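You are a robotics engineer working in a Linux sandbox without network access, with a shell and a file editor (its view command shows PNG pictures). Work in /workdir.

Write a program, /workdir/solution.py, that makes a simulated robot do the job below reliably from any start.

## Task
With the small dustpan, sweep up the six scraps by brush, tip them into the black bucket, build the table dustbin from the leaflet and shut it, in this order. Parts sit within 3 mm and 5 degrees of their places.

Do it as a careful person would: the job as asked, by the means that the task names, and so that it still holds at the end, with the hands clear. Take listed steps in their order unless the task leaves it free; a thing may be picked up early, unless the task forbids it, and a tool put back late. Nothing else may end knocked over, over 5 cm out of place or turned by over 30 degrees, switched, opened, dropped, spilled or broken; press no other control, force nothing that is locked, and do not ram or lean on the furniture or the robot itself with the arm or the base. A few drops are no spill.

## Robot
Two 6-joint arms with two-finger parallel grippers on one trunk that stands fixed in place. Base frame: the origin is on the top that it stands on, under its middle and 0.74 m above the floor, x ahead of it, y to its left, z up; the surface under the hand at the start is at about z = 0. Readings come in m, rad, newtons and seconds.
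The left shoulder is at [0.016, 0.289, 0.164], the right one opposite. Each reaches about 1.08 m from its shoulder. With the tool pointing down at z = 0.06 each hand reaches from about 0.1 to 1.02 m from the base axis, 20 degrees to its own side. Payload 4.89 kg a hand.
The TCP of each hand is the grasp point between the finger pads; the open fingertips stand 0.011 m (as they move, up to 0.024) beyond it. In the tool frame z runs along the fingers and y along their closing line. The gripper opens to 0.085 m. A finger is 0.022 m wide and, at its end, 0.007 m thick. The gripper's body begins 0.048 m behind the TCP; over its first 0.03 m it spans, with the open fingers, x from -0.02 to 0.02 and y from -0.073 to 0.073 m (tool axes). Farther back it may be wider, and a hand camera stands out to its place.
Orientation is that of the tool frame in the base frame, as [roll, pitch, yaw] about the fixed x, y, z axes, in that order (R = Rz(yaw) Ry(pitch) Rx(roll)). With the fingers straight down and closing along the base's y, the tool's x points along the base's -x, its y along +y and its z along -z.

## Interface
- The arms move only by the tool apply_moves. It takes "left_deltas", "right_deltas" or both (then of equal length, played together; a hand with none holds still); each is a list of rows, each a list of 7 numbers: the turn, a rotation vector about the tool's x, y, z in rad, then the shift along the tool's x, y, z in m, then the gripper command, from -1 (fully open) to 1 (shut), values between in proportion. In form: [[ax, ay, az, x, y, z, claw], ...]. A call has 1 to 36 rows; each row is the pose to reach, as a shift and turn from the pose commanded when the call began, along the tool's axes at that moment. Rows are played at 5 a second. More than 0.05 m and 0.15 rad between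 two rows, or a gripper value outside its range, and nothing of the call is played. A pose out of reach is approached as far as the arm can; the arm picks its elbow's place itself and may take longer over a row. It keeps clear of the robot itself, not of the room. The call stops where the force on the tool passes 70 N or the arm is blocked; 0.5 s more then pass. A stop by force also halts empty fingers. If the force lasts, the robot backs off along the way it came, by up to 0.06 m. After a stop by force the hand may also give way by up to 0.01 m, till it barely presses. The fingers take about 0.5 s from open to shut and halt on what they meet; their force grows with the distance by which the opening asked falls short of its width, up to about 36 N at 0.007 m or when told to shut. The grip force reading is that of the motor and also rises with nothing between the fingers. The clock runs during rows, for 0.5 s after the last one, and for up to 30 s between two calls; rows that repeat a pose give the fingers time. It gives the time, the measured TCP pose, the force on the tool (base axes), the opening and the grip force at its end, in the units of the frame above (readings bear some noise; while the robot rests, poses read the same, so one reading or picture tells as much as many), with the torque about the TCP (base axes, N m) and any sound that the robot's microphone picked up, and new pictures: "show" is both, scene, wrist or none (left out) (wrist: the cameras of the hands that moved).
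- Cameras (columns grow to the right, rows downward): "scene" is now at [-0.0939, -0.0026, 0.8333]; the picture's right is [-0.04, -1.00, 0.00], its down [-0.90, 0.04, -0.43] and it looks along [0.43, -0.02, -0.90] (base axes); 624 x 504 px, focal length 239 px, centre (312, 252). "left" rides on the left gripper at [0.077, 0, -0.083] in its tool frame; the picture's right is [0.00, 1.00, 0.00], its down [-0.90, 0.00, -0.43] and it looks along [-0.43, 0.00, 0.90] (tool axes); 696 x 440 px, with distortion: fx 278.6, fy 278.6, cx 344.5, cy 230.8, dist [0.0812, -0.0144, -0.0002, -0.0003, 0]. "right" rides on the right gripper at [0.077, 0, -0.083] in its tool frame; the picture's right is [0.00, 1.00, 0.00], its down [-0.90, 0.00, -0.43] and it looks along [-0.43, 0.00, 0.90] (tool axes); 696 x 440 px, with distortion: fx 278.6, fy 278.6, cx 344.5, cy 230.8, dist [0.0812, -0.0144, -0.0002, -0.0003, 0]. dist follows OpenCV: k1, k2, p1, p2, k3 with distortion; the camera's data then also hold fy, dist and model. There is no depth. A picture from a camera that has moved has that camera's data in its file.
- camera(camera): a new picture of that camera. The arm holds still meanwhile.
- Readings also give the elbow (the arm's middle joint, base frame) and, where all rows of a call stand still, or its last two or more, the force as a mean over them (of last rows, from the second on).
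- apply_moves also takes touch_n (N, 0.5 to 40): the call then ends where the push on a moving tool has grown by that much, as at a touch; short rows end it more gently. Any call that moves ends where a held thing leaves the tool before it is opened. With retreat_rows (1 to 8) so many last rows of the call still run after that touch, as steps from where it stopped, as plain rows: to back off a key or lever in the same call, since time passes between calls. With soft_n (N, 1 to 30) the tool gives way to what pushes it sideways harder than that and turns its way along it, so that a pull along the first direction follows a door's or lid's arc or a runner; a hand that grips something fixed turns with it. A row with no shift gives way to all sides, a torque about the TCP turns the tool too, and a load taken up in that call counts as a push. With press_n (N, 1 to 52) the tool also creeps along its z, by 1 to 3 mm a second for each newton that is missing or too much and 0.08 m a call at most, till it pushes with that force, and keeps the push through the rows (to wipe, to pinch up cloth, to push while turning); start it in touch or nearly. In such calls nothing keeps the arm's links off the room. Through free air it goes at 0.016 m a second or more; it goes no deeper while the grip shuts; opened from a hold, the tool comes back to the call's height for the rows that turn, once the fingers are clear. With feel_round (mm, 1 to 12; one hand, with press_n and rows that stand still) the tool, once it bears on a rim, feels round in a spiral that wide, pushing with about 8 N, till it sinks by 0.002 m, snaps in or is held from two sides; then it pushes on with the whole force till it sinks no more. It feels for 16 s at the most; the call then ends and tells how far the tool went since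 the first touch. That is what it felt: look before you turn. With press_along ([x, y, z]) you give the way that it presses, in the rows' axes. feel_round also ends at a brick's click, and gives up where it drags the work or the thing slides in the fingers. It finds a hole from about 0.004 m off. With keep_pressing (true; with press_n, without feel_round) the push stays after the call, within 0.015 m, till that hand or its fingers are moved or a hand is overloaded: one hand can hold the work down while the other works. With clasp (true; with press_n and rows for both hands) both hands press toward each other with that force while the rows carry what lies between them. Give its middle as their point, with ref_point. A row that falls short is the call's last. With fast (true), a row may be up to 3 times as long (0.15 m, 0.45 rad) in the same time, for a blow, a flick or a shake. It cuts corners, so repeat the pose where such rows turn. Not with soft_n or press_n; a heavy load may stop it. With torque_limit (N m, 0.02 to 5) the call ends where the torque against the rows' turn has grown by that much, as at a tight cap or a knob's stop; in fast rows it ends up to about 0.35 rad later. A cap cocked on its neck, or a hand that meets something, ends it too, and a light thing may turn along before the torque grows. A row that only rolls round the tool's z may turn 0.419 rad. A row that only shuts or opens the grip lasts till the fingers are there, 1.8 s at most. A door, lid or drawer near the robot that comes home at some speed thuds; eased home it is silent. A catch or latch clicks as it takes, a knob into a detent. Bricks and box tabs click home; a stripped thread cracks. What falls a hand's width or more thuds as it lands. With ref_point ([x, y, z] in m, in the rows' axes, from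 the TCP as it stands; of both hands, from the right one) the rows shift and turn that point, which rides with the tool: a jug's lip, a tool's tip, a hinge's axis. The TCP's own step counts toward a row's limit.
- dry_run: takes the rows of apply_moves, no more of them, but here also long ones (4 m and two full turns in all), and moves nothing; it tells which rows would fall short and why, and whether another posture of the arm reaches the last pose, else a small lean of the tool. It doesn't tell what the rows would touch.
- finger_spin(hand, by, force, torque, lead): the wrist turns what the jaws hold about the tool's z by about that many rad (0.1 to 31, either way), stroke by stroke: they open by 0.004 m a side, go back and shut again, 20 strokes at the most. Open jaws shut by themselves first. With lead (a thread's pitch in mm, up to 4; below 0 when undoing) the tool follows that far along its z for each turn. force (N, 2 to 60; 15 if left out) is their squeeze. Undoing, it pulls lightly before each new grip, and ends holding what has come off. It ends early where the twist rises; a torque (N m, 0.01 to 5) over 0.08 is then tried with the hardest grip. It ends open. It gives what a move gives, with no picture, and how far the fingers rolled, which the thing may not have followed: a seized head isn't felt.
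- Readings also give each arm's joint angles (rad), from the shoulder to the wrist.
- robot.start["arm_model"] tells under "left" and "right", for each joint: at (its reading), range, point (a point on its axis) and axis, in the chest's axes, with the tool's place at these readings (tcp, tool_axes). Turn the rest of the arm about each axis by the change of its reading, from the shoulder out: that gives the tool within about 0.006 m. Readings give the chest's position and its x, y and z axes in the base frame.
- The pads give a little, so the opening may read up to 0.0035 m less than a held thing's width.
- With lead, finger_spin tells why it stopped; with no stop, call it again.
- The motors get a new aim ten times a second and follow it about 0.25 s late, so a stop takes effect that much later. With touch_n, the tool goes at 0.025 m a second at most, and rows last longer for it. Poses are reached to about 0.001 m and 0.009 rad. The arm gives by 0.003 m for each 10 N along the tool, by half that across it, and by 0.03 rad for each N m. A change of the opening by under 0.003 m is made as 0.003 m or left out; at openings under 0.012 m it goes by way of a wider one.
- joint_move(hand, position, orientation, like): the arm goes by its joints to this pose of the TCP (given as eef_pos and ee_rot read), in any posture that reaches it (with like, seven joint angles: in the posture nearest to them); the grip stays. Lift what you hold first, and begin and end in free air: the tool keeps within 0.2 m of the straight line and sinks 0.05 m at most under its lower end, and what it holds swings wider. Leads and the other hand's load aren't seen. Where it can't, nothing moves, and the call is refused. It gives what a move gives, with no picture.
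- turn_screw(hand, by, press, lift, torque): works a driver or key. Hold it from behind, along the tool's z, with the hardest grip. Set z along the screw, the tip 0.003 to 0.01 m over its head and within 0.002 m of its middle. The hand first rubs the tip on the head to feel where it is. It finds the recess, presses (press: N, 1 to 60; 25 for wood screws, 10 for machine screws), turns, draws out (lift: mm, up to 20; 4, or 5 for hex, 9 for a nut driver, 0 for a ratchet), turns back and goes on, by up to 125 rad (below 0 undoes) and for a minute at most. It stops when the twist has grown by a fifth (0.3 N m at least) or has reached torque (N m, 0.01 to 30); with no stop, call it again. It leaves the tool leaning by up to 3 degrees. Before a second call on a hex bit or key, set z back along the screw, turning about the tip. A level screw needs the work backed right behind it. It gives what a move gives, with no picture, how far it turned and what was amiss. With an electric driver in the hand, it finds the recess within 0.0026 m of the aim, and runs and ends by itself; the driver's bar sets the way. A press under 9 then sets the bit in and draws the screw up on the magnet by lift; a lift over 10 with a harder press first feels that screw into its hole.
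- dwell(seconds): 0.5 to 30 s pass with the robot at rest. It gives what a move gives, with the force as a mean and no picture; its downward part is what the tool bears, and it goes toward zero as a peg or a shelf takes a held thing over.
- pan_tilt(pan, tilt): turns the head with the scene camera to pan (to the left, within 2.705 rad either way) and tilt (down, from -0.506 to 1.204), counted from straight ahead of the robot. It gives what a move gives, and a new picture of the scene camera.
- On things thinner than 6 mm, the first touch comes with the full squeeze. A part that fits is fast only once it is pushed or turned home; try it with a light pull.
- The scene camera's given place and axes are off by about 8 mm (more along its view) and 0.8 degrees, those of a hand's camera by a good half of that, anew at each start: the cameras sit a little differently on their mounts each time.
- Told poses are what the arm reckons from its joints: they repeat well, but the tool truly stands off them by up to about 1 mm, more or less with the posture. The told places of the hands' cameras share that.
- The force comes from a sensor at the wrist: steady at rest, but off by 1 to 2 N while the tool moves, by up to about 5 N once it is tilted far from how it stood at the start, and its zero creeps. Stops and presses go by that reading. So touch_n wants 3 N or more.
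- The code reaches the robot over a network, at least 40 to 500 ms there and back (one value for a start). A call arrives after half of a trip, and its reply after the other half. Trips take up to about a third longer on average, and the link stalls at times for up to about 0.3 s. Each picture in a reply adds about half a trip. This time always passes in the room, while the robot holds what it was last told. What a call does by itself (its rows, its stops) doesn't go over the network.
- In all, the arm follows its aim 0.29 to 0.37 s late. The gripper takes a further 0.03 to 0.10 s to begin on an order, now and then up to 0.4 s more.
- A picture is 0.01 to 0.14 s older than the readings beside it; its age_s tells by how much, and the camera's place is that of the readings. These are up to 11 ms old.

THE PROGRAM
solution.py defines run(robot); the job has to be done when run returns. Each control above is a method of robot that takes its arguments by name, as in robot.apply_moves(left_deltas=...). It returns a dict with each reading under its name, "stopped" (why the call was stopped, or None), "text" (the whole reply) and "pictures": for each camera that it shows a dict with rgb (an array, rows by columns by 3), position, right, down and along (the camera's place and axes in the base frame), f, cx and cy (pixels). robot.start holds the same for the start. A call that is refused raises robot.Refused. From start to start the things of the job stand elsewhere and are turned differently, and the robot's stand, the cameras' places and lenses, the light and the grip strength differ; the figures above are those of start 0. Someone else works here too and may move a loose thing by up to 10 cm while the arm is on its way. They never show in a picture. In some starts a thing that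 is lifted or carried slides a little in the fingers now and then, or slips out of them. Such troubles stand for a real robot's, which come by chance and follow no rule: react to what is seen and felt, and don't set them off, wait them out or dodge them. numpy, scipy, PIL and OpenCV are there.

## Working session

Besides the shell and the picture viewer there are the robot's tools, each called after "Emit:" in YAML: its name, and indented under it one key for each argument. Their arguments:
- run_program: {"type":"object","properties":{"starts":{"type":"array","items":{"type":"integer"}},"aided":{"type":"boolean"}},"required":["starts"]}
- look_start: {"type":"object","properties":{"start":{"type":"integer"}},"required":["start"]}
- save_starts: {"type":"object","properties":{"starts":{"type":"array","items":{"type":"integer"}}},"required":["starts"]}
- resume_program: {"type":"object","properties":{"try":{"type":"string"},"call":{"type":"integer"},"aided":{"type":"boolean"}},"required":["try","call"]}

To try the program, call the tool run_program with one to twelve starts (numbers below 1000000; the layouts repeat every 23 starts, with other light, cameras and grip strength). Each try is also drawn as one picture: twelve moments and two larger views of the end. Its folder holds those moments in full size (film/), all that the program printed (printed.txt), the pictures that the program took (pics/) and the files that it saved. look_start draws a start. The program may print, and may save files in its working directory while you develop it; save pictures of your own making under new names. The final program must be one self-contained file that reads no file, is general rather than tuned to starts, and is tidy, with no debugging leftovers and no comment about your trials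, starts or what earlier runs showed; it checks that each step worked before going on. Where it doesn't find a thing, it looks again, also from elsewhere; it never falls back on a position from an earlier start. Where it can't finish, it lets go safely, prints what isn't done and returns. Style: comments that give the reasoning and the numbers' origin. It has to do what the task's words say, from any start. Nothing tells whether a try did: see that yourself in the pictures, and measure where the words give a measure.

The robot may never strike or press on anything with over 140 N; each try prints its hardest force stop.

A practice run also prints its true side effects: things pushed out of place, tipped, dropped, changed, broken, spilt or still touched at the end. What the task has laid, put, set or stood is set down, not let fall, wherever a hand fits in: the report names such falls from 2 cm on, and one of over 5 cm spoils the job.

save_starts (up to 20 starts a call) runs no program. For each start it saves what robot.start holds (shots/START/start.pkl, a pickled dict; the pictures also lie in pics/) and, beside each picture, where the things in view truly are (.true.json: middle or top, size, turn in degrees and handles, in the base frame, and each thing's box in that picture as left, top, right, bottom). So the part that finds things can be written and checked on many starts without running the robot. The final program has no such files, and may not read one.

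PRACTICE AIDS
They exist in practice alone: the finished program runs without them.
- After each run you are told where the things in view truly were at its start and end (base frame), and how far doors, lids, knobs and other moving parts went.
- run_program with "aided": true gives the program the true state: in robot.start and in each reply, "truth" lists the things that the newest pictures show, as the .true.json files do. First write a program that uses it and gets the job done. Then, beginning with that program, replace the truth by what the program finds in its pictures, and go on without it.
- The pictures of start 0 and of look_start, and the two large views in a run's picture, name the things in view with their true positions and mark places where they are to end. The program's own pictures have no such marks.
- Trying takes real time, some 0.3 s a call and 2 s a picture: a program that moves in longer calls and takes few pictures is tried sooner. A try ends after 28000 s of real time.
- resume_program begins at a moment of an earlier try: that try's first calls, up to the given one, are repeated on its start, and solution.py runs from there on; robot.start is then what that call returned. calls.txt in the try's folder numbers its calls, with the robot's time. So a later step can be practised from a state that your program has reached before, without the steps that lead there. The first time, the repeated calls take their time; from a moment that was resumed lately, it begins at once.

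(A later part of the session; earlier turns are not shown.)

```bash
cd /workdir; cat src/00* src/10_geometry.py src/20_body.py src/30_rig.py
```

```text
import collections
import contextlib
import functools
import itertools
import math

import cv2
import numpy as np
from scipy import fft, ndimage, optimize
from scipy.spatial.transform import Rotation

HANDS = ("left", "right")
OTHER = {"left": "right", "right": "left"}
MM = 0.001
DEG = math.pi / 180
RANDOM = np.random.default_rng(0)


class Trouble(Exception):
    """A step did not work out; the text says what was seen or felt."""


class NoWay(Trouble):
    """No motion was found for a step, and none was begun."""


class Stuck(Exception):
    """Trying again would not help."""


# ---------------------------------------------------------------------------------------
# Geometry. A pose is a 4 x 4 matrix; lengths are in metres and angles in radians.
# ---------------------------------------------------------------------------------------

def shift(x=0.0, y=0.0, z=0.0):
    pose = np.eye(4)
    pose[:3, 3] = x, y, z
    return pose


def turn(x=0.0, y=0.0, z=0.0):
    """The turn with this rotation vector."""
    pose = np.eye(4)
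    pose[:3, :3] = cv2.Rodrigues(np.array([x, y, z], float))[0]
    return pose


def flat(x, y, yaw, z=0.0):
    return shift(x, y, z) @ turn(z=yaw)


def nudge(six):
    """A small motion, given as a shift and a rotation vector."""
    return shift(*six[:3]) @ turn(*six[3:])


def inverse(pose):
    return np.linalg.inv(pose)


def apply(pose, points):
    return np.asarray(points) @ pose[:3, :3].T + pose[:3, 3]


def rotvec(pose):
    return Rotation.from_matrix(pose[..., :3, :3]).as_rotvec()


def yaw_of(pose):
    return math.atan2(pose[1, 0] - pose[0, 1], pose[0, 0] + pose[1, 1])


def tilt_of(pose):
    return math.acos(np.clip(pose[2, 2], -1, 1))


def wrap(angle, period=2 * math.pi):
    return (angle + period / 2) % period - period / 2


def apart(a, b):
    """The distance and the angle between two poses."""
    return np.linalg.norm(a[:3, 3] - b[:3, 3]), np.linalg.norm(rotvec(inverse(a) @ b))


def line(a, b, step=0.02, angle_step=0.1):
    """Poses on the straight way from a (left out) to b."""
    distance, angle = apart(a, b)
    count = max(1, math.ceil(max(distance / step, angle / angle_step) - 1e-9))
    part = np.arange(1, count + 1)[:, None] / count
    poses = np.tile(np.eye(4), (count, 1, 1))
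    poses[:, :3, :3] = a[:3, :3] @ Rotation.from_rotvec(part * rotvec(inverse(a) @ b)).as_matrix()
    poses[:, :3, 3] = a[:3, 3] + part * (b[:3, 3] - a[:3, 3])
    return poses


def raised(pose, height):
    """The pose, lifted to this height if it is lower."""
    return shift(z=max(height - pose[2, 3], 0)) @ pose


def lines(poses, step=0.02, angle_step=0.1):
    return np.concatenate([line(a, b, step, angle_step) for a, b in zip(poses, poses[1:])])


def dot(a, b):
    return (a * b).sum(-1)


def norm(a):
    return np.sqrt(dot(a, a))


DOWN = np.diag([-1.0, 1.0, -1.0, 1.0])   # fingers down, closing along y, camera toward -x


# ---------------------------------------------------------------------------------------
# The robot's body. The link lengths are those of robot.start["arm_model"]; the left arm is
# the mirror image of the right one. The robot keeps clear only of itself, so the arms are
# modelled as chains of balls to keep them off the room and the things.
# ---------------------------------------------------------------------------------------

MIRROR = {"left": np.array([1.0, -1.0, 1.0]), "right": np.ones(3)}
SHOULDER = np.array([0.06, -0.42, 0.1638])
UPPER_ARM, FOREARM, SIDE_STEP, WRIST_LINK, HAND_LENGTH = 0.425, 0.392, 0.134, 0.1, 0.242
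# Joint ranges less a reserve. The elbow is stopped by the upper arm at 2.78 rad, and both it
# and the fifth joint are kept off their stretched positions, where the arm is hard to steer.
JOINT_LOW = np.array([-2.9, -1.55, 0.30, -1.05, 0.35, -2.98])
JOINT_HIGH = np.array([2.9, 1.85, 2.75, 4.65, 2.79, 2.98])
FULL_GAP = 0.085
UP = np.array([0.0, 0.0, 1.0])


def tip_reach(gap):
    """How far the fingertips stand beyond the TCP. The fingers swing on 57 mm links, from
    11 mm when open to 24 mm when shut."""
    return np.sqrt(0.0571 ** 2 - (gap / 2 - 0.0049) ** 2) - 0.0325


def joints(hand, poses):
    """Joint angles for tool poses (elbow up), and how far each lies inside the ranges."""
    x, z = poses[:, :3, 0] * MIRROR[hand], poses[:, :3, 2] * MIRROR[hand]
    wrist = poses[:, :3, 3] * MIRROR[hand] - HAND_LENGTH * z - SHOULDER
    radius = np.maximum(np.hypot(wrist[:, 0], wrist[:, 1]), SIDE_STEP)
    q1 = np.arctan2(wrist[:, 1], wrist[:, 0]) - np.arcsin(SIDE_STEP / radius)
    ahead = np.stack([np.cos(q1), np.sin(q1), 0 * q1], 1)
    inward = np.cross(UP, ahead)
    link = np.cross(z, inward)
    q5 = np.arctan2(norm(link), dot(z, inward))
    link /= norm(link)[:, None] + 1e-12
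    out, high = dot(wrist - WRIST_LINK * link, ahead), (wrist - WRIST_LINK * link)[:, 2]
    cosine = (out ** 2 + high ** 2 - UPPER_ARM ** 2 - FOREARM ** 2) / (2 * UPPER_ARM * FOREARM)
    q3 = np.arccos(np.clip(cosine, -1, 1))
    q2 = np.arctan2(out, high) - np.arctan2(FOREARM * np.sin(q3), UPPER_ARM + FOREARM * np.cos(q3))
    q4 = q2 + q3 + np.arctan2(link[:, 2], dot(link, ahead))
    q6 = np.arctan2(-dot(x, np.cross(z, link)), -dot(x, link))
    angles = np.stack([q1, q2, q3, q4, q5, q6], 1)
    reserve = np.minimum(angles - JOINT_LOW, JOINT_HIGH - angles).min(1)
    return angles, np.minimum(reserve, 10 * (radius - SIDE_STEP - 0.015))


def arm_balls(hand, poses, angles):
    """Centres (pose, ball, xyz) and radii of the balls round the arm's links, base first."""
    q1, q2, q3 = angles[:, :1], angles[:, 1:2], angles[:, 2:3]
    ahead = np.concatenate([np.cos(q1), np.sin(q1), 0 * q1], 1)
    inward = np.cross(UP, ahead)
    shoulder = SHOULDER + 0 * ahead
    elbow = shoulder + UPPER_ARM * (np.sin(q2) * ahead + np.cos(q2) * UP)
    joint4 = elbow + FOREARM * (np.sin(q2 + q3) * ahead + np.cos(q2 + q3) * UP)
    z = poses[:, :3, 2] * MIRROR[hand]
    wrist = poses[:, :3, 3] * MIRROR[hand] - HAND_LENGTH * z
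    links = ((shoulder - 0.15 * UP, shoulder + 0.02 * UP, 0.064, 4),
             (shoulder + 0.05 * inward, shoulder + 0.158 * inward, 0.06, 5),
             (shoulder + 0.138 * inward, elbow + 0.138 * inward, 0.053, 11),
             (elbow + 0.02 * inward, elbow + 0.147 * inward, 0.058, 4),
             (elbow + 0.007 * inward, joint4 + 0.007 * inward, 0.042, 10),
             (joint4 - 0.013 * inward, joint4 + 0.127 * inward, 0.043, 4),
             (joint4 + SIDE_STEP * inward, wrist, 0.043, 3),
             (wrist - 0.02 * z, wrist + 0.13 * z, 0.043, 6))
    centres = [a[:, None] + (b - a)[:, None] * np.linspace(0, 1, n)[:, None] for a, b, _, n in links]
    radii = np.concatenate([np.full(n, radius) for _, _, radius, n in links])
    return np.concatenate(centres, 1) * MIRROR[hand], radii


def finger_balls(side):
    """Rows as in HAND for one finger: its pad, 22 mm wide and 7 mm thick, and the links behind
    the pad, which bulge outward."""
    pad = [(x, 0.0035, 1, -back, 1, 0.0038) for back in (0.0035, 0.009, 0.015) for x in (-0.008, -0.003, 0.003, 0.008)]
    links = [(0.0055, 0.006, 1, -0.024, 1, 0.006), (0.0055, 0.007, 1, -0.034, 1, 0.007), (0.010, 0.009, 1, -0.046, 1, 0.009),
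             (0.007, 0.023, 1, -0.052, 1, 0.009), (0.007, 0.043, 0.4, -0.062, 0.5, 0.012), (0.007, 0.054, 0, -0.102, 1.5, 0.014)]
    return np.concatenate([pad, links, np.array(links) * (-1, 1, 1, 1, 1, 1)]) * (1, side, side, 1, 1, 1)


# Balls round the gripper's body, its camera and its fingers, in the tool frame. A row holds x,
# y and its growth with half the gap, z and its growth with the fingertips' reach, and the radius.
HAND = np.concatenate([[(0, 0, 0, -0.098, 0, 0.036), (0, 0.026, 0, -0.088, 0, 0.024), (0, -0.026, 0, -0.088, 0, 0.024),
                        (0.077, 0, 0, -0.095, 0, 0.026), (0.05, 0, 0, -0.112, 0, 0.022)], finger_balls(-1), finger_balls(1)])
NO_LOAD = np.zeros((0, 3))


def hand_balls(gaps):
    """The centres (gap, ball, xyz) of the hand's balls in the tool frame."""
    gaps = np.reshape(gaps, (-1, 1))
    return np.stack([HAND[:, 0] + 0 * gaps, HAND[:, 1] + HAND[:, 2] * gaps / 2, HAND[:, 3] + HAND[:, 4] * tip_reach(gaps)], -1)


def carried(poses, points):
    """Where points of the tool frame are (pose, point, xyz) at these poses."""
    return points @ poses[:, :3, :3].transpose(0, 2, 1) + poses[:, None, :3, 3]


def figure(hand, poses, gaps, load=NO_LOAD):
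    """An arm with its hand and the points of its load, as balls (pose, ball, x y z radius)."""
    arm, radii = arm_balls(hand, poses, joints(hand, poses)[0])
    centres = np.concatenate([arm, carried(poses, hand_balls(gaps)), carried(poses, load)], 1)
    radii = np.concatenate([radii, HAND[:, 5], np.zeros(len(load))])
    return np.dstack([centres, np.broadcast_to(radii, centres.shape[:2])]).astype("f4")


# The parts of a figure.
COLUMN, LOWER_ARM, FOREARM_BALLS, WRIST_BALLS = slice(0, 4), slice(0, 20), slice(24, 31), slice(38, 47)
ARM_BALLS, HAND_BALLS, LOAD_BALLS = slice(4, 47), slice(47, 47 + len(HAND)), slice(47 + len(HAND), None)
# The camera mast: its foot at the origin, and the pole 0.1 m behind that.
MAST = np.array([(0, 0, 0.01, 0.052), (0, 0, 0.05, 0.05), (-0.05, 0, 0.07, 0.035)]
                + [(-0.1, 0, z, 0.028) for z in np.arange(0.08, 0.85, 0.04)], "f4")


def ball_gaps(a, b):
    """For each pose the least gap between two sets of balls; either may be the same for all poses."""
    p, q = a[..., :3], b[..., :3]
    square = dot(p, p)[..., :, None] + dot(q, q)[..., None, :] - 2 * p @ np.swapaxes(q, -1, -2)
    return (np.sqrt(np.maximum(square, 0)) - a[..., :, None, 3] - b[..., None, :, 3]).min((-1, -2), initial=1.0)


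def swing(hand, a, b, winding=0):
    """Poses from a (left out) to b, along which the base joint turns one way only, so that
    the low shoulder sweeps no farther than it does at the ends. The tool turns about the
    vertical (winding adds full turns to that), which keeps a level load level."""
    ends = np.stack([a, b])
    q1 = joints(hand, ends)[0][:, 0]
    wrist = (ends[:, :3, 3] - HAND_LENGTH * ends[:, :3, 2]) * MIRROR[hand] - SHOULDER
    out = np.sqrt(np.maximum(dot(wrist[:, :2], wrist[:, :2]) - SIDE_STEP ** 2, 0))
    yaw = yaw_of(b @ inverse(a)) + 2 * math.pi * winding
    lean = rotvec(inverse(a) @ turn(z=-yaw) @ b)
    way = math.hypot(np.ptp(q1) * (out.max() + 0.1), norm(wrist[1] - wrist[0])) + HAND_LENGTH * norm(lean)
    count = max(2, math.ceil(max(way / 0.02, math.hypot(yaw, norm(lean)) / 0.05)))
    part = np.arange(1, count + 1) / count
    q, r, high = (v[0] + part * (v[1] - v[0]) for v in (q1, out, wrist[:, 2]))
    centre = np.stack([r * np.cos(q) - SIDE_STEP * np.sin(q), r * np.sin(q) + SIDE_STEP * np.cos(q), high], 1)
    poses = np.tile(np.eye(4), (count, 1, 1))
    poses[:, :3, :3] = (Rotation.from_rotvec(part[:, None] * yaw * UP).as_matrix() @ a[:3, :3]
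                        @ Rotation.from_rotvec(part[:, None] * lean).as_matrix())
    poses[:, :3, 3] = (centre + SHOULDER) * MIRROR[hand] + HAND_LENGTH * poses[:, :3, 2]
    poses[-1] = b
    return poses


# ---------------------------------------------------------------------------------------
# Driving the robot.
# ---------------------------------------------------------------------------------------

class Rig:
    """Moves the hands to poses in the base frame. Rows count from the pose commanded last,
    which is not told; the measured pose stands in for it, so that errors do not add up."""

    def __init__(self, robot):
        self.robot, self.reading = robot, robot.start
        self.claw = {hand: -1.0 for hand in HANDS}
        self.load = {hand: None for hand in HANDS}      # the thing that a hand holds
        self.hold = {hand: None for hand in HANDS}      # its pose in the tool frame
        self.heard = ""

    def pose(self, hand):
        pose = shift(*self.reading[hand + "_eef_pos"])
        pose[:3, :3] = Rotation.from_euler("xyz", self.reading[hand + "_ee_rot"]).as_matrix()
        return pose

    def gap(self, hand):
        return min(max(self.reading[hand + "_finger_gap"], 0.0), FULL_GAP)

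    def send(self, steps, **options):
        """One call, with the steps that each hand is to make. Returns why it stopped, or None."""
        for hand, poses in steps.items():
            rows = np.column_stack([rotvec(poses), poses[:, :3, 3], np.full(len(poses), self.claw[hand])])
            options[hand + "_deltas"] = rows.tolist()
        try:
            self.reading = self.robot.apply_moves(**options)
        except self.robot.Refused as refusal:
            raise Trouble(f"a move was refused: {refusal}") from refusal
        self.heard += " " + (self.reading.get("heard") or "")
        for hand, thing in self.load.items():
            if thing:
                thing.put(self.pose(hand) @ self.hold[hand])
        return self.reading["stopped"]

    def play(self, hand, poses, **options):
        """Plays one row a pose. Returns whether that ended at a touch which was felt for."""
        start = self.pose(hand)
        for first in range(0, len(poses), 36):
            rows = np.array(poses[first:first + 36])
            stopped = self.send({hand: inverse(start) @ rows}, **options)
            if stopped and "as much as was asked" in stopped:
                return True
            if stopped:
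                raise Trouble(f"the {hand} hand {stopped}")
            # Poses are reached to 0.009 rad, which skews the far end of a long call by some mm.
            distance, angle = apart(self.pose(hand), rows[-1])
            if distance > 0.012 or angle > 0.05:
                raise Trouble(f"the {hand} hand fell {distance:.3f} m and {angle:.2f} rad short")
            start = rows[-1]
        return False

    def follow(self, hand, path, pace=1.0):
        """Runs along a path at this share of the top speed (a row may be 0.05 m and 0.15 rad),
        with a soft start and stop. The last pose is repeated, since the arm lags by 0.37 s."""
        path = np.concatenate([self.pose(hand)[None], path])
        steps = inverse(path[:-1]) @ path[1:]
        cost = np.maximum(norm(steps[:, :3, 3]) / 0.047, norm(rotvec(steps)) / 0.14) / pace
        clock = np.concatenate([[0], np.cumsum(cost + 1e-9)])
        count = math.ceil(clock[-1]) + (2 if clock[-1] > 1.5 else 0)
        speed = np.minimum(1, np.minimum(np.arange(1, count + 1), np.arange(count, 0, -1)) / 2.5)
        rows = []
        for at in np.cumsum(speed) / speed.sum() * clock[-1]:
            i = min(np.searchsorted(clock, at, side="right") - 1, len(steps) - 1)
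            part = (at - clock[i]) / (clock[i + 1] - clock[i])
            rows.append(path[i] @ nudge(part * np.concatenate([steps[i, :3, 3], rotvec(steps[i])])))
        self.play(hand, rows + rows[-1:])

    def glide(self, hand, goal, pace=0.4):
        self.follow(hand, line(self.pose(hand), goal), pace)

    def feel(self, hand, goal, step=0.004, force=4.0):
        """Goes straight toward a pose and tells whether it touched something on the way. A stop
        comes 0.25 s late, so the last 5 mm, where a touch is likeliest, go in rows of 1 mm."""
        start = self.pose(hand)
        way = goal[:3, 3] - start[:3, 3]
        near = shift(*-way * min(0.005 / (norm(way) + 1e-9), 1)) @ goal
        return self.play(hand, np.concatenate([line(start, near, step), line(near, goal, MM)]), touch_n=force)

    def grip(self, hand, gap):
        """Asks for this opening, 0 being the hardest grip, and returns the one reached."""
        claw = float(np.clip(1 - 2 * gap / FULL_GAP, -1, 1))
        if claw != self.claw[hand]:
            self.claw[hand] = claw
            self.send({hand: np.tile(np.eye(4), (3, 1, 1))})
        return self.gap(hand)

cat: 'src/00*': No such file or directory
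```

```bash
cd /workdir; cat src/40_shapes.py src/41_parts.py src/50_sight.py
```

```text
# ---------------------------------------------------------------------------------------
# Shapes. One model of each thing serves both to keep clear of it and to find it in pictures.
# ---------------------------------------------------------------------------------------

class Prism:
    """A prism over a rounded rectangle, given in mm; with a wall it is a tube, and with a taper
    its foot is set in by that much. Its role is "solid", "plain" (a solid whose edges are given
    apart) or "recess" (only its upper rim counts)."""

    def __init__(self, wide, deep, low, high, x=0, y=0, corner=0, wall=0, taper=0, frame=np.eye(4), role="solid"):
        self.frame = frame @ shift(x * MM, y * MM, (low + high) / 2 * MM)
        self.half = np.array([wide, deep, high - low]) * MM / 2
        self.corner, self.wall, self.taper, self.role = corner * MM, wall * MM, taper * MM, role

    def outline(self, inset, step):
        """Points round the section, and the outward normals there."""
        radius, (a, b) = max(self.corner - inset, 0), self.half[:2] - inset
        points, normals = [], []
        for quarter in range(4):
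            c, s = math.cos(quarter * math.pi / 2), math.sin(quarter * math.pi / 2)
            side = spread(2 * (b - radius), step) * 2 * (b - radius) - (b - radius)
            arc = spread(radius * math.pi / 2, step) * math.pi / 2
            normal = np.array([(1, 0)] * len(side) + [(math.cos(t), math.sin(t)) for t in arc]).reshape(-1, 2)
            centre = np.array([(a - radius, t) for t in side] + [(a - radius, b - radius)] * len(arc)).reshape(-1, 2)
            spin = np.array([[c, s, 0], [-s, c, 0]])
            points.append((centre + radius * normal) @ spin)
            normals.append(normal @ spin)
            a, b = b, a
        return np.concatenate(points), np.concatenate(normals)

    def skin(self, step):
        """Points on the sides, with the corners among them."""
        rings = []
        for z in np.linspace(-1, 1, 2 + int(self.half[2] / 0.015)):
            inset = self.taper * (1 - z) / 2
            reach = self.half[:2] - inset - (1 - math.sqrt(0.5)) * max(self.corner - inset, 0)
            corners = [(x * reach[0], y * reach[1], 0) for x in (-1, 1) for y in (-1, 1)]
            rings.append(np.concatenate([self.outline(inset, step)[0], corners]) + z * self.half[2] * UP)
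        return apply(self.frame, np.concatenate(rings))

    def edges(self, step):
        """Rows of a point, the edge's direction, a point that must be in free air for the
        edge to exist, and a normal if the edge is only the outline of a rounded corner."""
        rows = []
        for inset, out in ((0, 1), (self.wall, -1))[:2 if self.wall else 1]:
            for end in (1,) if self.role == "recess" else (1, -1):
                points, normals = self.outline(inset + self.taper * (end < 0), step)
                rim = points + end * self.half[2] * UP
                free = rim + (MM * UP if self.role == "recess" else 0.7 * MM * out * normals - 0.3 * MM * end * UP)
                rows.append(np.hstack([rim, np.cross(UP, normals), free, 0 * rim]))
        rounded = self.corner > 2 * MM
        for angle in np.arange(4, 360, 8) * DEG if rounded else np.arange(45, 360, 90) * DEG:
            normal = np.array([math.cos(angle), math.sin(angle), 0])
            top = np.sign(normal) * (self.half - self.corner) + self.corner * normal + self.half[2] * UP
            rise = 2 * self.half[2] * UP + self.taper * normal
            facing = rounded * np.cross(np.cross(UP, normal), rise) / norm(rise)
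            for part in spread(2 * self.half[2], step) if self.role != "recess" else ():
                point = top - part * rise
                rows.append(np.concatenate([point, rise / norm(rise), point + 0.7 * MM * normal, facing])[None])
        rows = np.concatenate(rows).reshape(-1, 4, 3) @ self.frame[:3, :3].T
        rows[:, ::2] += self.frame[:3, 3]
        return rows


def spread(length, step):
    """Even fractions along a length, about a step apart."""
    count = round(length / step)
    return (np.arange(count) + 0.5) / max(count, 1)


class Shape:
    """A union of prisms. Strokes are further edges, as lists of corner points in mm."""

    def __init__(self, prisms, strokes=(), step=0.004):
        solids = [prism for prism in prisms if prism.role != "recess"]
        into = inverse(np.array([prism.frame for prism in solids]))
        self.axes = into[:, :3, :3].transpose(2, 1, 0).reshape(3, -1).astype("f4")
        self.origins = into[:, :3, 3].T.astype("f4")
        self.half = np.array([prism.half for prism in solids], "f4").T
        self.corner = np.array([prism.corner for prism in solids], "f4")
        self.wall = np.array([prism.wall or 9.0 for prism in solids], "f4")
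        self.slope = np.array([prism.taper / prism.half[2] / 2 for prism in solids], "f4")
        self.footprints = [prism.skin(min(2 * step, 0.012)) for prism in solids]
        rows = [prism.edges(step) for prism in prisms if prism.role != "plain"]
        for stroke in strokes:
            for a, b in itertools.pairwise(np.array(stroke, float) * MM):
                rows += [[(a + t * (b - a), (b - a) / norm(b - a), UP, 0 * UP)] for t in spread(norm(b - a), step)]
        rows = np.concatenate(rows) if rows else np.zeros((0, 4, 3))
        self.points, self.tangents, _, self.normals = rows[self.distance(rows[:, 2]) > 0].transpose(1, 0, 2)
        self.skin = np.concatenate(self.footprints)
        both = np.concatenate([self.skin, self.points])
        self.low, self.high = both.min(0), both.max(0)
        self.middle = (self.low + self.high) / 2
        self.radius = norm(both - self.middle).max() + 0.003

    def distance(self, points):
        """Signed distance of points, given in the shape's frame."""
        local = (points.astype("f4") @ self.axes).reshape(len(points), 3, len(self.wall)) + self.origins
        x, y, z = (np.abs(local) - self.half).transpose(1, 0, 2)
        inset = self.slope * np.clip(self.half[2] - local[:, 2], 0, 2 * self.half[2])
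        across = outside(x + self.corner, y + self.corner) - self.corner + inset
        return outside(np.maximum(across, -self.wall - across), z).min(1)


def outside(a, b):
    """Signed distance from the corner a <= 0, b <= 0."""
    return np.sqrt(np.maximum(a, 0) ** 2 + np.maximum(b, 0) ** 2) + np.minimum(np.maximum(a, b), 0)


def mirrored(stroke):
    return [stroke, [(-x, y, z) for x, y, z in stroke]]


# The parts, measured in close pictures. Each has its origin in the middle of its foot.
POCKET = 38.25      # from the plinth's middle to that of a roll's pocket, in mm
PLINTH = Shape([Prism(130, 110, 0, 12, corner=22), Prism(120, 100, 12, 22, corner=17, wall=4, taper=-1),
                Prism(112, 80, 12, 20.5, role="recess"), Prism(30, 30, 12, 20.5, corner=15, role="recess"),
                Prism(49, 80, 12, 20.5, role="plain")]
               + [prism for side in (-1, 1) for prism in (
                   Prism(27.5, 62, 12, 20.5, x=side * POCKET, role="recess"),
                   Prism(112, 9, 12, 20.5, y=side * 35.5, role="plain"), Prism(4, 80, 12, 20.5, x=side * 54, role="plain"))])
LYING = shift(z=0.0125) @ turn(x=math.pi / 2)
ROLL = Shape([Prism(25, 25, -30, 30, corner=12.5, frame=LYING),
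              Prism(25, 25, -12, 12, corner=12.5, frame=LYING)], step=0.002)
POD = Shape([Prism(28, 28, 0, 24, corner=14, taper=2)], step=0.002)
SHELL = Shape([Prism(130, 110, 0, 138, corner=22, wall=3), Prism(137, 117, 124, 128, corner=25, wall=4),
               Prism(126, 106, 30, 34, corner=20, wall=12)], step=0.006)
BUCKET = Shape([Prism(118, 98, 0, 114, corner=17, wall=3, taper=5), Prism(106, 86, 0, 3, corner=10, role="plain"),
                Prism(104, 84, 0, 3, corner=9, role="recess")], step=0.006)
HOOP = Shape([Prism(128.5, 108.5, 0, 12, corner=22, wall=4.2)])
# The collar's hinge is on its +y side. The tenons are named after the clips that go on them,
# as the leaflet's view from the front has them; a clip's +x points away from the bin.
TENONS = {"hook": flat(-0.084, 0, math.pi), "comb": flat(0.084, 0, 0), "label": flat(0, -0.076, -math.pi / 2)}
COLLAR = Shape([Prism(138, 118, 0, 26, corner=25, wall=3), Prism(134, 114, 26, 30, corner=23, wall=13, taper=-2)]
               + [Prism(26, 35, 2, 5, x=-4, frame=frame) for frame in TENONS.values()]
               + [Prism(3.5, 16, 5, 20.5, taper=-1, frame=frame) for frame in TENONS.values()]
               + [Prism(12, 8, 30, 36, x=x, y=54, role="plain") for x in (-36, 36)])
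HINGE = shift(0, 0.054, 0.032)
LID_OPEN = 95.5 * DEG
LID = Shape([Prism(124, 101, -2, 1, y=-52.5, corner=18), Prism(36, 18, -2, 1, y=-112)], step=0.006)
CLIP = [Prism(14, 30, 0, 22), Prism(8.5, 20, -1, 0, frame=turn(x=math.pi), role="recess")]     # with its slot
COMB = Shape(CLIP + [Prism(15, 2.8, 13.5, 21.5, x=14.5, y=y) for y in np.linspace(-13.5, 13.5, 6)], step=0.002)
HOOK = Shape(CLIP + [Prism(17, 5, 13.5, 17, x=15.5, y=y) for y in (-11, 11)]
             + [Prism(4, 5, 17, 24, x=22, y=y) for y in (-11, 11)], step=0.002)
LABEL = Shape(CLIP + [Prism(2.6, 42, 2, 22, x=8.3)], [[(-7, -15, 16.5), (-7, 15, 16.5)]], step=0.002)
# The dustpan's origin is the middle of its lip, and its handle points along +y.
SLOPE = shift(0, 0.055, 0.034) @ turn(x=math.atan2(28, 52))
PAN = Shape([Prism(110, 81, 0, 3, y=60.5, role="plain"), Prism(110, 3, 0, 40, y=99.5, role="plain"),
             Prism(110, 20, -0.5, 0, y=10.5, frame=turn(x=0.14), role="plain"), Prism(17.5, 68, 25.5, 38, y=135, corner=2)]
            + [prism for x in (-53.5, 53.5) for prism in (
                Prism(3, 46, 0, 35, x=x, y=78, role="plain"), Prism(3, 27, 0, 20, x=x, y=42, role="plain"),
                Prism(3, 57, -6, 0, x=x, y=-28.5, frame=SLOPE, role="plain"))],
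            mirrored([(0, 0, 0), (55, 0, 0), (55, 101, 0), (0, 101, 0)])
            + mirrored([(55, 3, 6), (55, 55, 34), (55, 101, 40), (0, 101, 40)])
            + mirrored([(52, 3, 6), (52, 55, 34), (52, 98, 40), (0, 98, 40)])
            + mirrored([(0, 20, 3), (52, 20, 3), (52, 98, 3), (0, 98, 3)])
            + mirrored([(55, 101, 0), (55, 101, 40)]))
BRUSH = Shape([Prism(84, 33.5, 31, 53, corner=4), Prism(77, 28, 0, 31, taper=1)], step=0.003)
SCRAP = Shape([Prism(22, 22, 0, 13, corner=11)])
# The table has walls 20 mm behind its far and left edges.
TABLE = Shape([Prism(800, 1300, -20, 0, role="recess"), Prism(200, 1600, 0, 1000, x=515, role="plain"),
               Prism(1200, 200, 0, 1000, y=765, role="plain")], step=0.012)
# The leaflet stands like a tent, with its printed side toward -x.
LEAFLET = Shape([Prism(20, 420, -280, 0, x=side * -10, frame=shift(z=0.265) @ turn(y=-side * 0.345), role="plain")
                 for side in (-1, 1)] + [Prism(204, 440, -3, -2, role="plain")],
                [[(-96, -210, 0), (-96, 210, 0), (0, 210, 265), (0, -210, 265), (-96, -210, 0)]], step=0.008)


def gripper_shape(gap):
    """What the hand's own camera sees of the fingers: the pads and the links behind them."""
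    tip, face = tip_reach(gap) / MM, gap / 2 / MM
    return Shape([Prism(wide, deep, tip - back, tip - front, y=side * (face + off + deep / 2), role="plain")
                  for side in (-1, 1) for wide, deep, back, front, off in
                  ((23, 8.5, 39, -0.5, -0.3), (18, 12, 45, 4, 4), (30, 22, 70, 30, 3), (42, 50, 100, 42, 6))])


# ---------------------------------------------------------------------------------------
# Things and pictures.
# ---------------------------------------------------------------------------------------

class Thing:
    """A shape at a pose. Riders are the things that move with it."""

    def __init__(self, name, shape, pose=None):
        self.name, self.shape, self.pose = name, shape, pose
        self.riders = []
        self.loose = name in KINDS      # it lies about and may be moved, by the robot or by someone else

    def group(self):
        return [self] + [thing for rider in self.riders for thing in rider.group()]

    def move(self, motion):
        for thing in self.group():
            thing.pose = motion @ thing.pose

    def put(self, pose):
        if self.pose is None:
            self.pose = np.eye(4)
        self.move(pose @ inverse(self.pose))

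    def middle(self):
        return apply(self.pose, self.shape.middle)

    def lowest(self):
        return apply(self.pose, self.shape.skin)[:, 2].min()

    def twin(self, pose=None):
        """A copy without riders, which stays where it is put."""
        return Thing(self.name, self.shape, (self.pose if pose is None else pose).copy())

    def points(self):
        """Points about 10 mm apart all over the thing and its riders."""
        points = np.concatenate([apply(thing.pose, thing.shape.skin) for thing in self.group()])
        own = apply(inverse(self.pose), points)
        return points[np.unique(np.rint(own / 0.008), axis=0, return_index=True)[1]]

    def distance(self, points):
        return self.shape.distance(apply(inverse(self.pose), points))

    def room(self, points):
        """How far points lie, seen from above, from the box round the thing."""
        corners = apply(self.pose, self.shape.skin)[:, :2] @ turn(z=yaw_of(self.pose))[:2, :2]
        middle, half = (corners.max(0) + corners.min(0)) / 2, np.ptp(corners, axis=0) / 2
        return outside(*np.moveaxis(np.abs(points[..., :2] @ turn(z=yaw_of(self.pose))[:2, :2] - middle) - half, -1, 0))


def distance_to(things, points, within):
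    """Distance of points (..., xyz) from the nearest thing, exact up to the given distance."""
    flat_points = points.reshape(-1, 3)
    least = np.full(len(flat_points), within, "f4")
    for thing in things:
        local = (flat_points - thing.pose[:3, 3]) @ thing.pose[:3, :3]
        near = np.flatnonzero(((local > thing.shape.low - within) & (local < thing.shape.high + within)).all(1))
        if len(near):
            least[near] = np.minimum(least[near], thing.shape.distance(local[near]))
    return least.reshape(points.shape[:-1])


def hidden(points, eye, things):
    """Which of the points the things hide from an eye; found by stepping along the rays."""
    length = norm(eye - points)
    rays = (eye - points) / length[:, None]
    result = np.zeros(len(points), bool)
    for thing in things:
        along = dot(thing.middle() - points, rays)
        chord = np.sqrt(np.maximum(thing.shape.radius ** 2 - dot(thing.middle() - points, thing.middle() - points) + along ** 2, 0))
        at, end = np.maximum(along - chord, 1.2 * MM), np.minimum(along + chord, length)
        start, way = apply(inverse(thing.pose), points), rays @ thing.pose[:3, :3]
        for count in range(30):
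            live = np.flatnonzero((at < end) & ~result)
            if not len(live):
                break
            gap = thing.shape.distance(start[live] + at[live, None] * way[live])
            result[live] = gap < -0.05 * MM
            at[live] += np.maximum(gap, min(0.6 + 0.3 * count, 2.5) * MM)
    return result


def shaded(points, eye, balls):
    """Which of the points the balls (x, y, z, radius) hide from an eye."""
    length, centres = norm(points - eye)[:, None], balls[:, :3] - eye
    along = (points - eye) @ centres.T / length
    return ((dot(centres, centres) - along ** 2 < balls[:, 3] ** 2) & (along > 0) & (along < length)).any(1)


class View:
    """A picture with its camera (x right, y down, z along), the fingers in front of it and the
    balls (x, y, z, radius) round the rest of the robot."""

    def __init__(self, picture, camera, fingers, body):
        self.rgb, self.camera, self.fingers, self.body = picture["rgb"], camera, [fingers], body
        self.lens = np.array([[picture["f"], 0, picture["cx"]], [0, picture.get("fy", picture["f"]), picture["cy"]], [0, 0, 1]])
        self.bend = np.array(picture.get("dist", [0.0] * 5), float)

    def tones(self):
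        """Brightness and two colour axes as logarithms, so that shade changes only the first."""
        red, green, blue = cv2.split(np.log(cv2.GaussianBlur(self.rgb.astype("f4"), (0, 0), 0.7) + 12))
        return cv2.merge([(red + 2 * green + blue) / 4, red - green, (red + green) / 2 - blue])

    def free(self):
        """The pixels that the fingers leave free, with 8 px to spare."""
        coarse = np.stack(np.meshgrid(*(np.arange(2, size, 4) for size in self.rgb.shape[1::-1])), -1)
        far = apply(self.camera, 0.25 * self.rays(coarse))
        covered = hidden(far, self.camera[:3, 3], self.fingers).reshape(coarse.shape[:2]).astype("u1")
        return 1 - cv2.resize(cv2.dilate(covered, np.ones((5, 5))), self.rgb.shape[1::-1])

    def bare(self):
        """The free pixels that show no other part of the robot either."""
        coarse = np.stack(np.meshgrid(*(np.arange(2, size, 4) for size in self.rgb.shape[1::-1])), -1)
        covered = shaded(apply(self.camera, self.rays(coarse)), self.camera[:3, 3], self.body + (0, 0, 0, 0.012))
        return self.free * (1 - cv2.resize(covered.reshape(coarse.shape[:2]).astype("u1"), self.rgb.shape[1::-1]))

    def table_tint(self):
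        """Most of what lies before the robot at table height is bare table."""
        pixels = self.pixels(np.mgrid[0:0.6:0.01, -0.62:0.62:0.01, 0:1].T.reshape(-1, 3))
        columns, rows = pixels[self.inside(pixels)].astype(int).T
        return np.median(self.tones[rows, columns, 1:][self.bare[rows, columns] > 0], 0)

    def pixels(self, points):
        """Where points show; those behind the camera get a place far outside the picture."""
        x, y, z = np.moveaxis((points - self.camera[:3, 3]) @ self.camera[:3, :3], -1, 0)
        x, y = x / np.maximum(z, 1e-4), y / np.maximum(z, 1e-4)
        k1, k2, p1, p2 = self.bend[:4]
        r2 = np.minimum(x * x + y * y, 3)
        gain = 1 + k1 * r2 + k2 * r2 * r2
        bent = np.stack([x * gain + 2 * p1 * x * y + p2 * (r2 + 2 * x * x), y * gain + p1 * (r2 + 2 * y * y) + 2 * p2 * x * y], -1)
        return np.where(z[..., None] > 0.01, bent * np.diag(self.lens)[:2] + self.lens[:2, 2], -1e4)

    def inside(self, pixels, border=4):
        return ((pixels > border) & (pixels < np.array(self.rgb.shape[1::-1]) - 1 - border)).all(-1)

    def rays(self, pixels):
        """Unit directions, in the camera's frame, through these pixels."""
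        plane = cv2.undistortPoints(np.asarray(pixels, float).reshape(-1, 1, 2), self.lens, self.bend)[:, 0]
        rays = np.column_stack([plane, np.ones(len(plane))])
        return rays / norm(rays)[:, None]

    def edges(self, group, others):
        """The points and directions of the group's edges that this view can see."""
        eye, points, tangents = self.camera[:3, 3], [], []
        for thing in group:
            point, normal = apply(thing.pose, thing.shape.points), thing.shape.normals @ thing.pose[:3, :3].T
            tangent = thing.shape.tangents @ thing.pose[:3, :3].T
            across = np.cross(tangent, eye - point)
            # A rounded corner makes an edge only where the ray grazes it (its lines are 8 degrees apart).
            keep = np.abs(dot(normal, eye - point)) < math.sin(4 * DEG) * norm(across)
            keep &= self.inside(self.pixels(point)) & (norm(across) > 0.25 * norm(eye - point))
            points.append(point[keep])
            tangents.append(tangent[keep])
        points, tangents = np.concatenate(points), np.concatenate(tangents)
        seen = ~hidden(points, eye, group + [thing for thing in others if thing not in group] + self.fingers)
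        seen &= ~shaded(points, eye, self.body)
        return points[seen], tangents[seen]


def sample(image, pixels, order=cv2.INTER_LINEAR):
    return cv2.remap(image, pixels.astype("f4"), None, order, borderMode=cv2.BORDER_REPLICATE)


PROFILE_STEP = 0.5    # pixels between the samples across an edge
FAINT_EDGE = 0.025    # the change of tone a pixel that counts half: some four times the grain


def edge_profiles(view, points, tangents, frame, reach):
    """For each edge point: the picture's edges across it, as weighted peaks, and how many
    pixels the point goes across its edge with each of the frame's six motions."""
    pixels = view.pixels(points)
    along = view.pixels(points + 1e-4 * tangents) - pixels
    along /= norm(along)[:, None] + 1e-12
    across = along[:, ::-1] * [1, -1]
    slope = np.stack([dot(view.pixels(points + 1e-4 * axis) - pixels, across) / 1e-4 for axis in frame[:3, :3].T], 1)
    levers = np.hstack([slope, np.cross(apply(inverse(frame), points), slope)])
    offsets = np.arange(-reach - 2, reach + 3) * PROFILE_STEP
    spots = pixels[:, None] + offsets[:, None] * across[:, None]
    tones = sum(sample(view.tones, spots + side * along[:, None], cv2.INTER_CUBIC) for side in (-1.2, 0, 1.2)) / 3
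    change = norm(tones[:, 2:] - tones[:, :-2])
    before, here, after = change[:, :-2], change[:, 1:-1], change[:, 2:]
    weights = np.where((here > before) & (here >= after), here ** 2 / (here ** 2 + FAINT_EDGE ** 2), 0)
    places = offsets[2:-2] + PROFILE_STEP * np.clip((after - before) / (2 * (2 * here - before - after) + 1e-9), -0.5, 0.5)
    return weights, places, levers


def best_motion(weights, places, levers, doubt, search):
    """The motion, in units of doubt, that lays the most edge points on edges of the picture:
    first by drawing many and narrowing down on the best, then by least squares."""
    levers, reach, rows = levers * doubt, weights.shape[1] // 2, np.arange(len(weights))
    motion, scatter = np.zeros(6), np.eye(6)
    for _ in range(6 if search else 0):
        blur = np.clip(0.3 * np.sqrt(np.mean(dot(levers @ scatter, levers @ scatter))), 0.6, 3.0)
        bell = -0.5 * (np.arange(-int(4 * blur), int(4 * blur) + 1)[None] * PROFILE_STEP / blur) ** 2
        worth = np.exp(ndimage.grey_dilation(np.log(weights + 1e-3), structure=bell, mode="nearest"))
        worth -= worth.mean(1, keepdims=True)
        worth[:, [0, -1]] = 0
        drawn = motion + RANDOM.standard_normal((400, 6)) @ scatter.T
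        drawn[0] = motion
        some = rows[::1 + len(rows) // 500]
        column = np.clip(np.rint(drawn @ levers[some].T / PROFILE_STEP).astype(int) + reach, 0, 2 * reach)
        order = np.argsort(0.003 * dot(drawn, drawn) - worth[some, column].mean(1))
        motion, elite = drawn[order[0]], drawn[order[:30]] - drawn[order[0]]
        scatter = np.linalg.cholesky(elite.T @ elite / len(elite) + 1e-6 * np.eye(6))
    for blur in (1.0, 0.8, 0.7, 0.6, 0.6):
        misses = places - (levers @ motion)[:, None]
        support = weights * np.exp(-0.5 * (misses / blur) ** 2)
        nearest = support.argmax(1)
        weight, miss = support[rows, nearest], misses[rows, nearest]
        # Neighbouring points err alike, so that ten of them count as one reading good to 0.5 px.
        normal = 0.4 * levers.T @ (weight[:, None] * levers) + np.eye(6)
        motion = motion + np.linalg.solve(normal, 0.4 * levers.T @ (weight * miss) - motion)
    return motion * doubt, weight


def fit(thing, views, others, doubt, frame=None, rounds=3):
    """Moves a thing, with its riders, to where its edges lie on those of the pictures. The doubt
    tells how far off it may be along and about the frame's axes (upright at its middle, if
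    none is given). Returns the share of its visible edges that were met, and their count."""
    frame = shift(*thing.middle()) if frame is None else frame
    doubt, share, count = np.array(doubt, float), 0.0, 0
    for number in range(rounds):
        seen = [(view, *view.edges(thing.group(), others)) for view in views]
        seen = [entry for entry in seen if len(entry[1]) > 5]
        if not seen:
            return 0.0, 0
        nearest = min(norm(view.camera[:3, 3] - points).min() for view, points, _ in seen)
        swing_px = 280 / nearest * (doubt[:3].max() + thing.shape.radius * doubt[3:].max())
        reach = int(np.clip(2 * swing_px, 4, 40) / PROFILE_STEP)
        found = [edge_profiles(view, points, tangents, frame, reach) for view, points, tangents in seen]
        motion, weight = best_motion(*(np.concatenate(part) for part in zip(*found)), doubt, search=number < 2)
        thing.move(frame @ nudge(motion) @ inverse(frame))
        frame = frame @ nudge(motion)
        doubt, share, count = doubt * 0.4, weight.mean(), len(weight)
    return share, count
```

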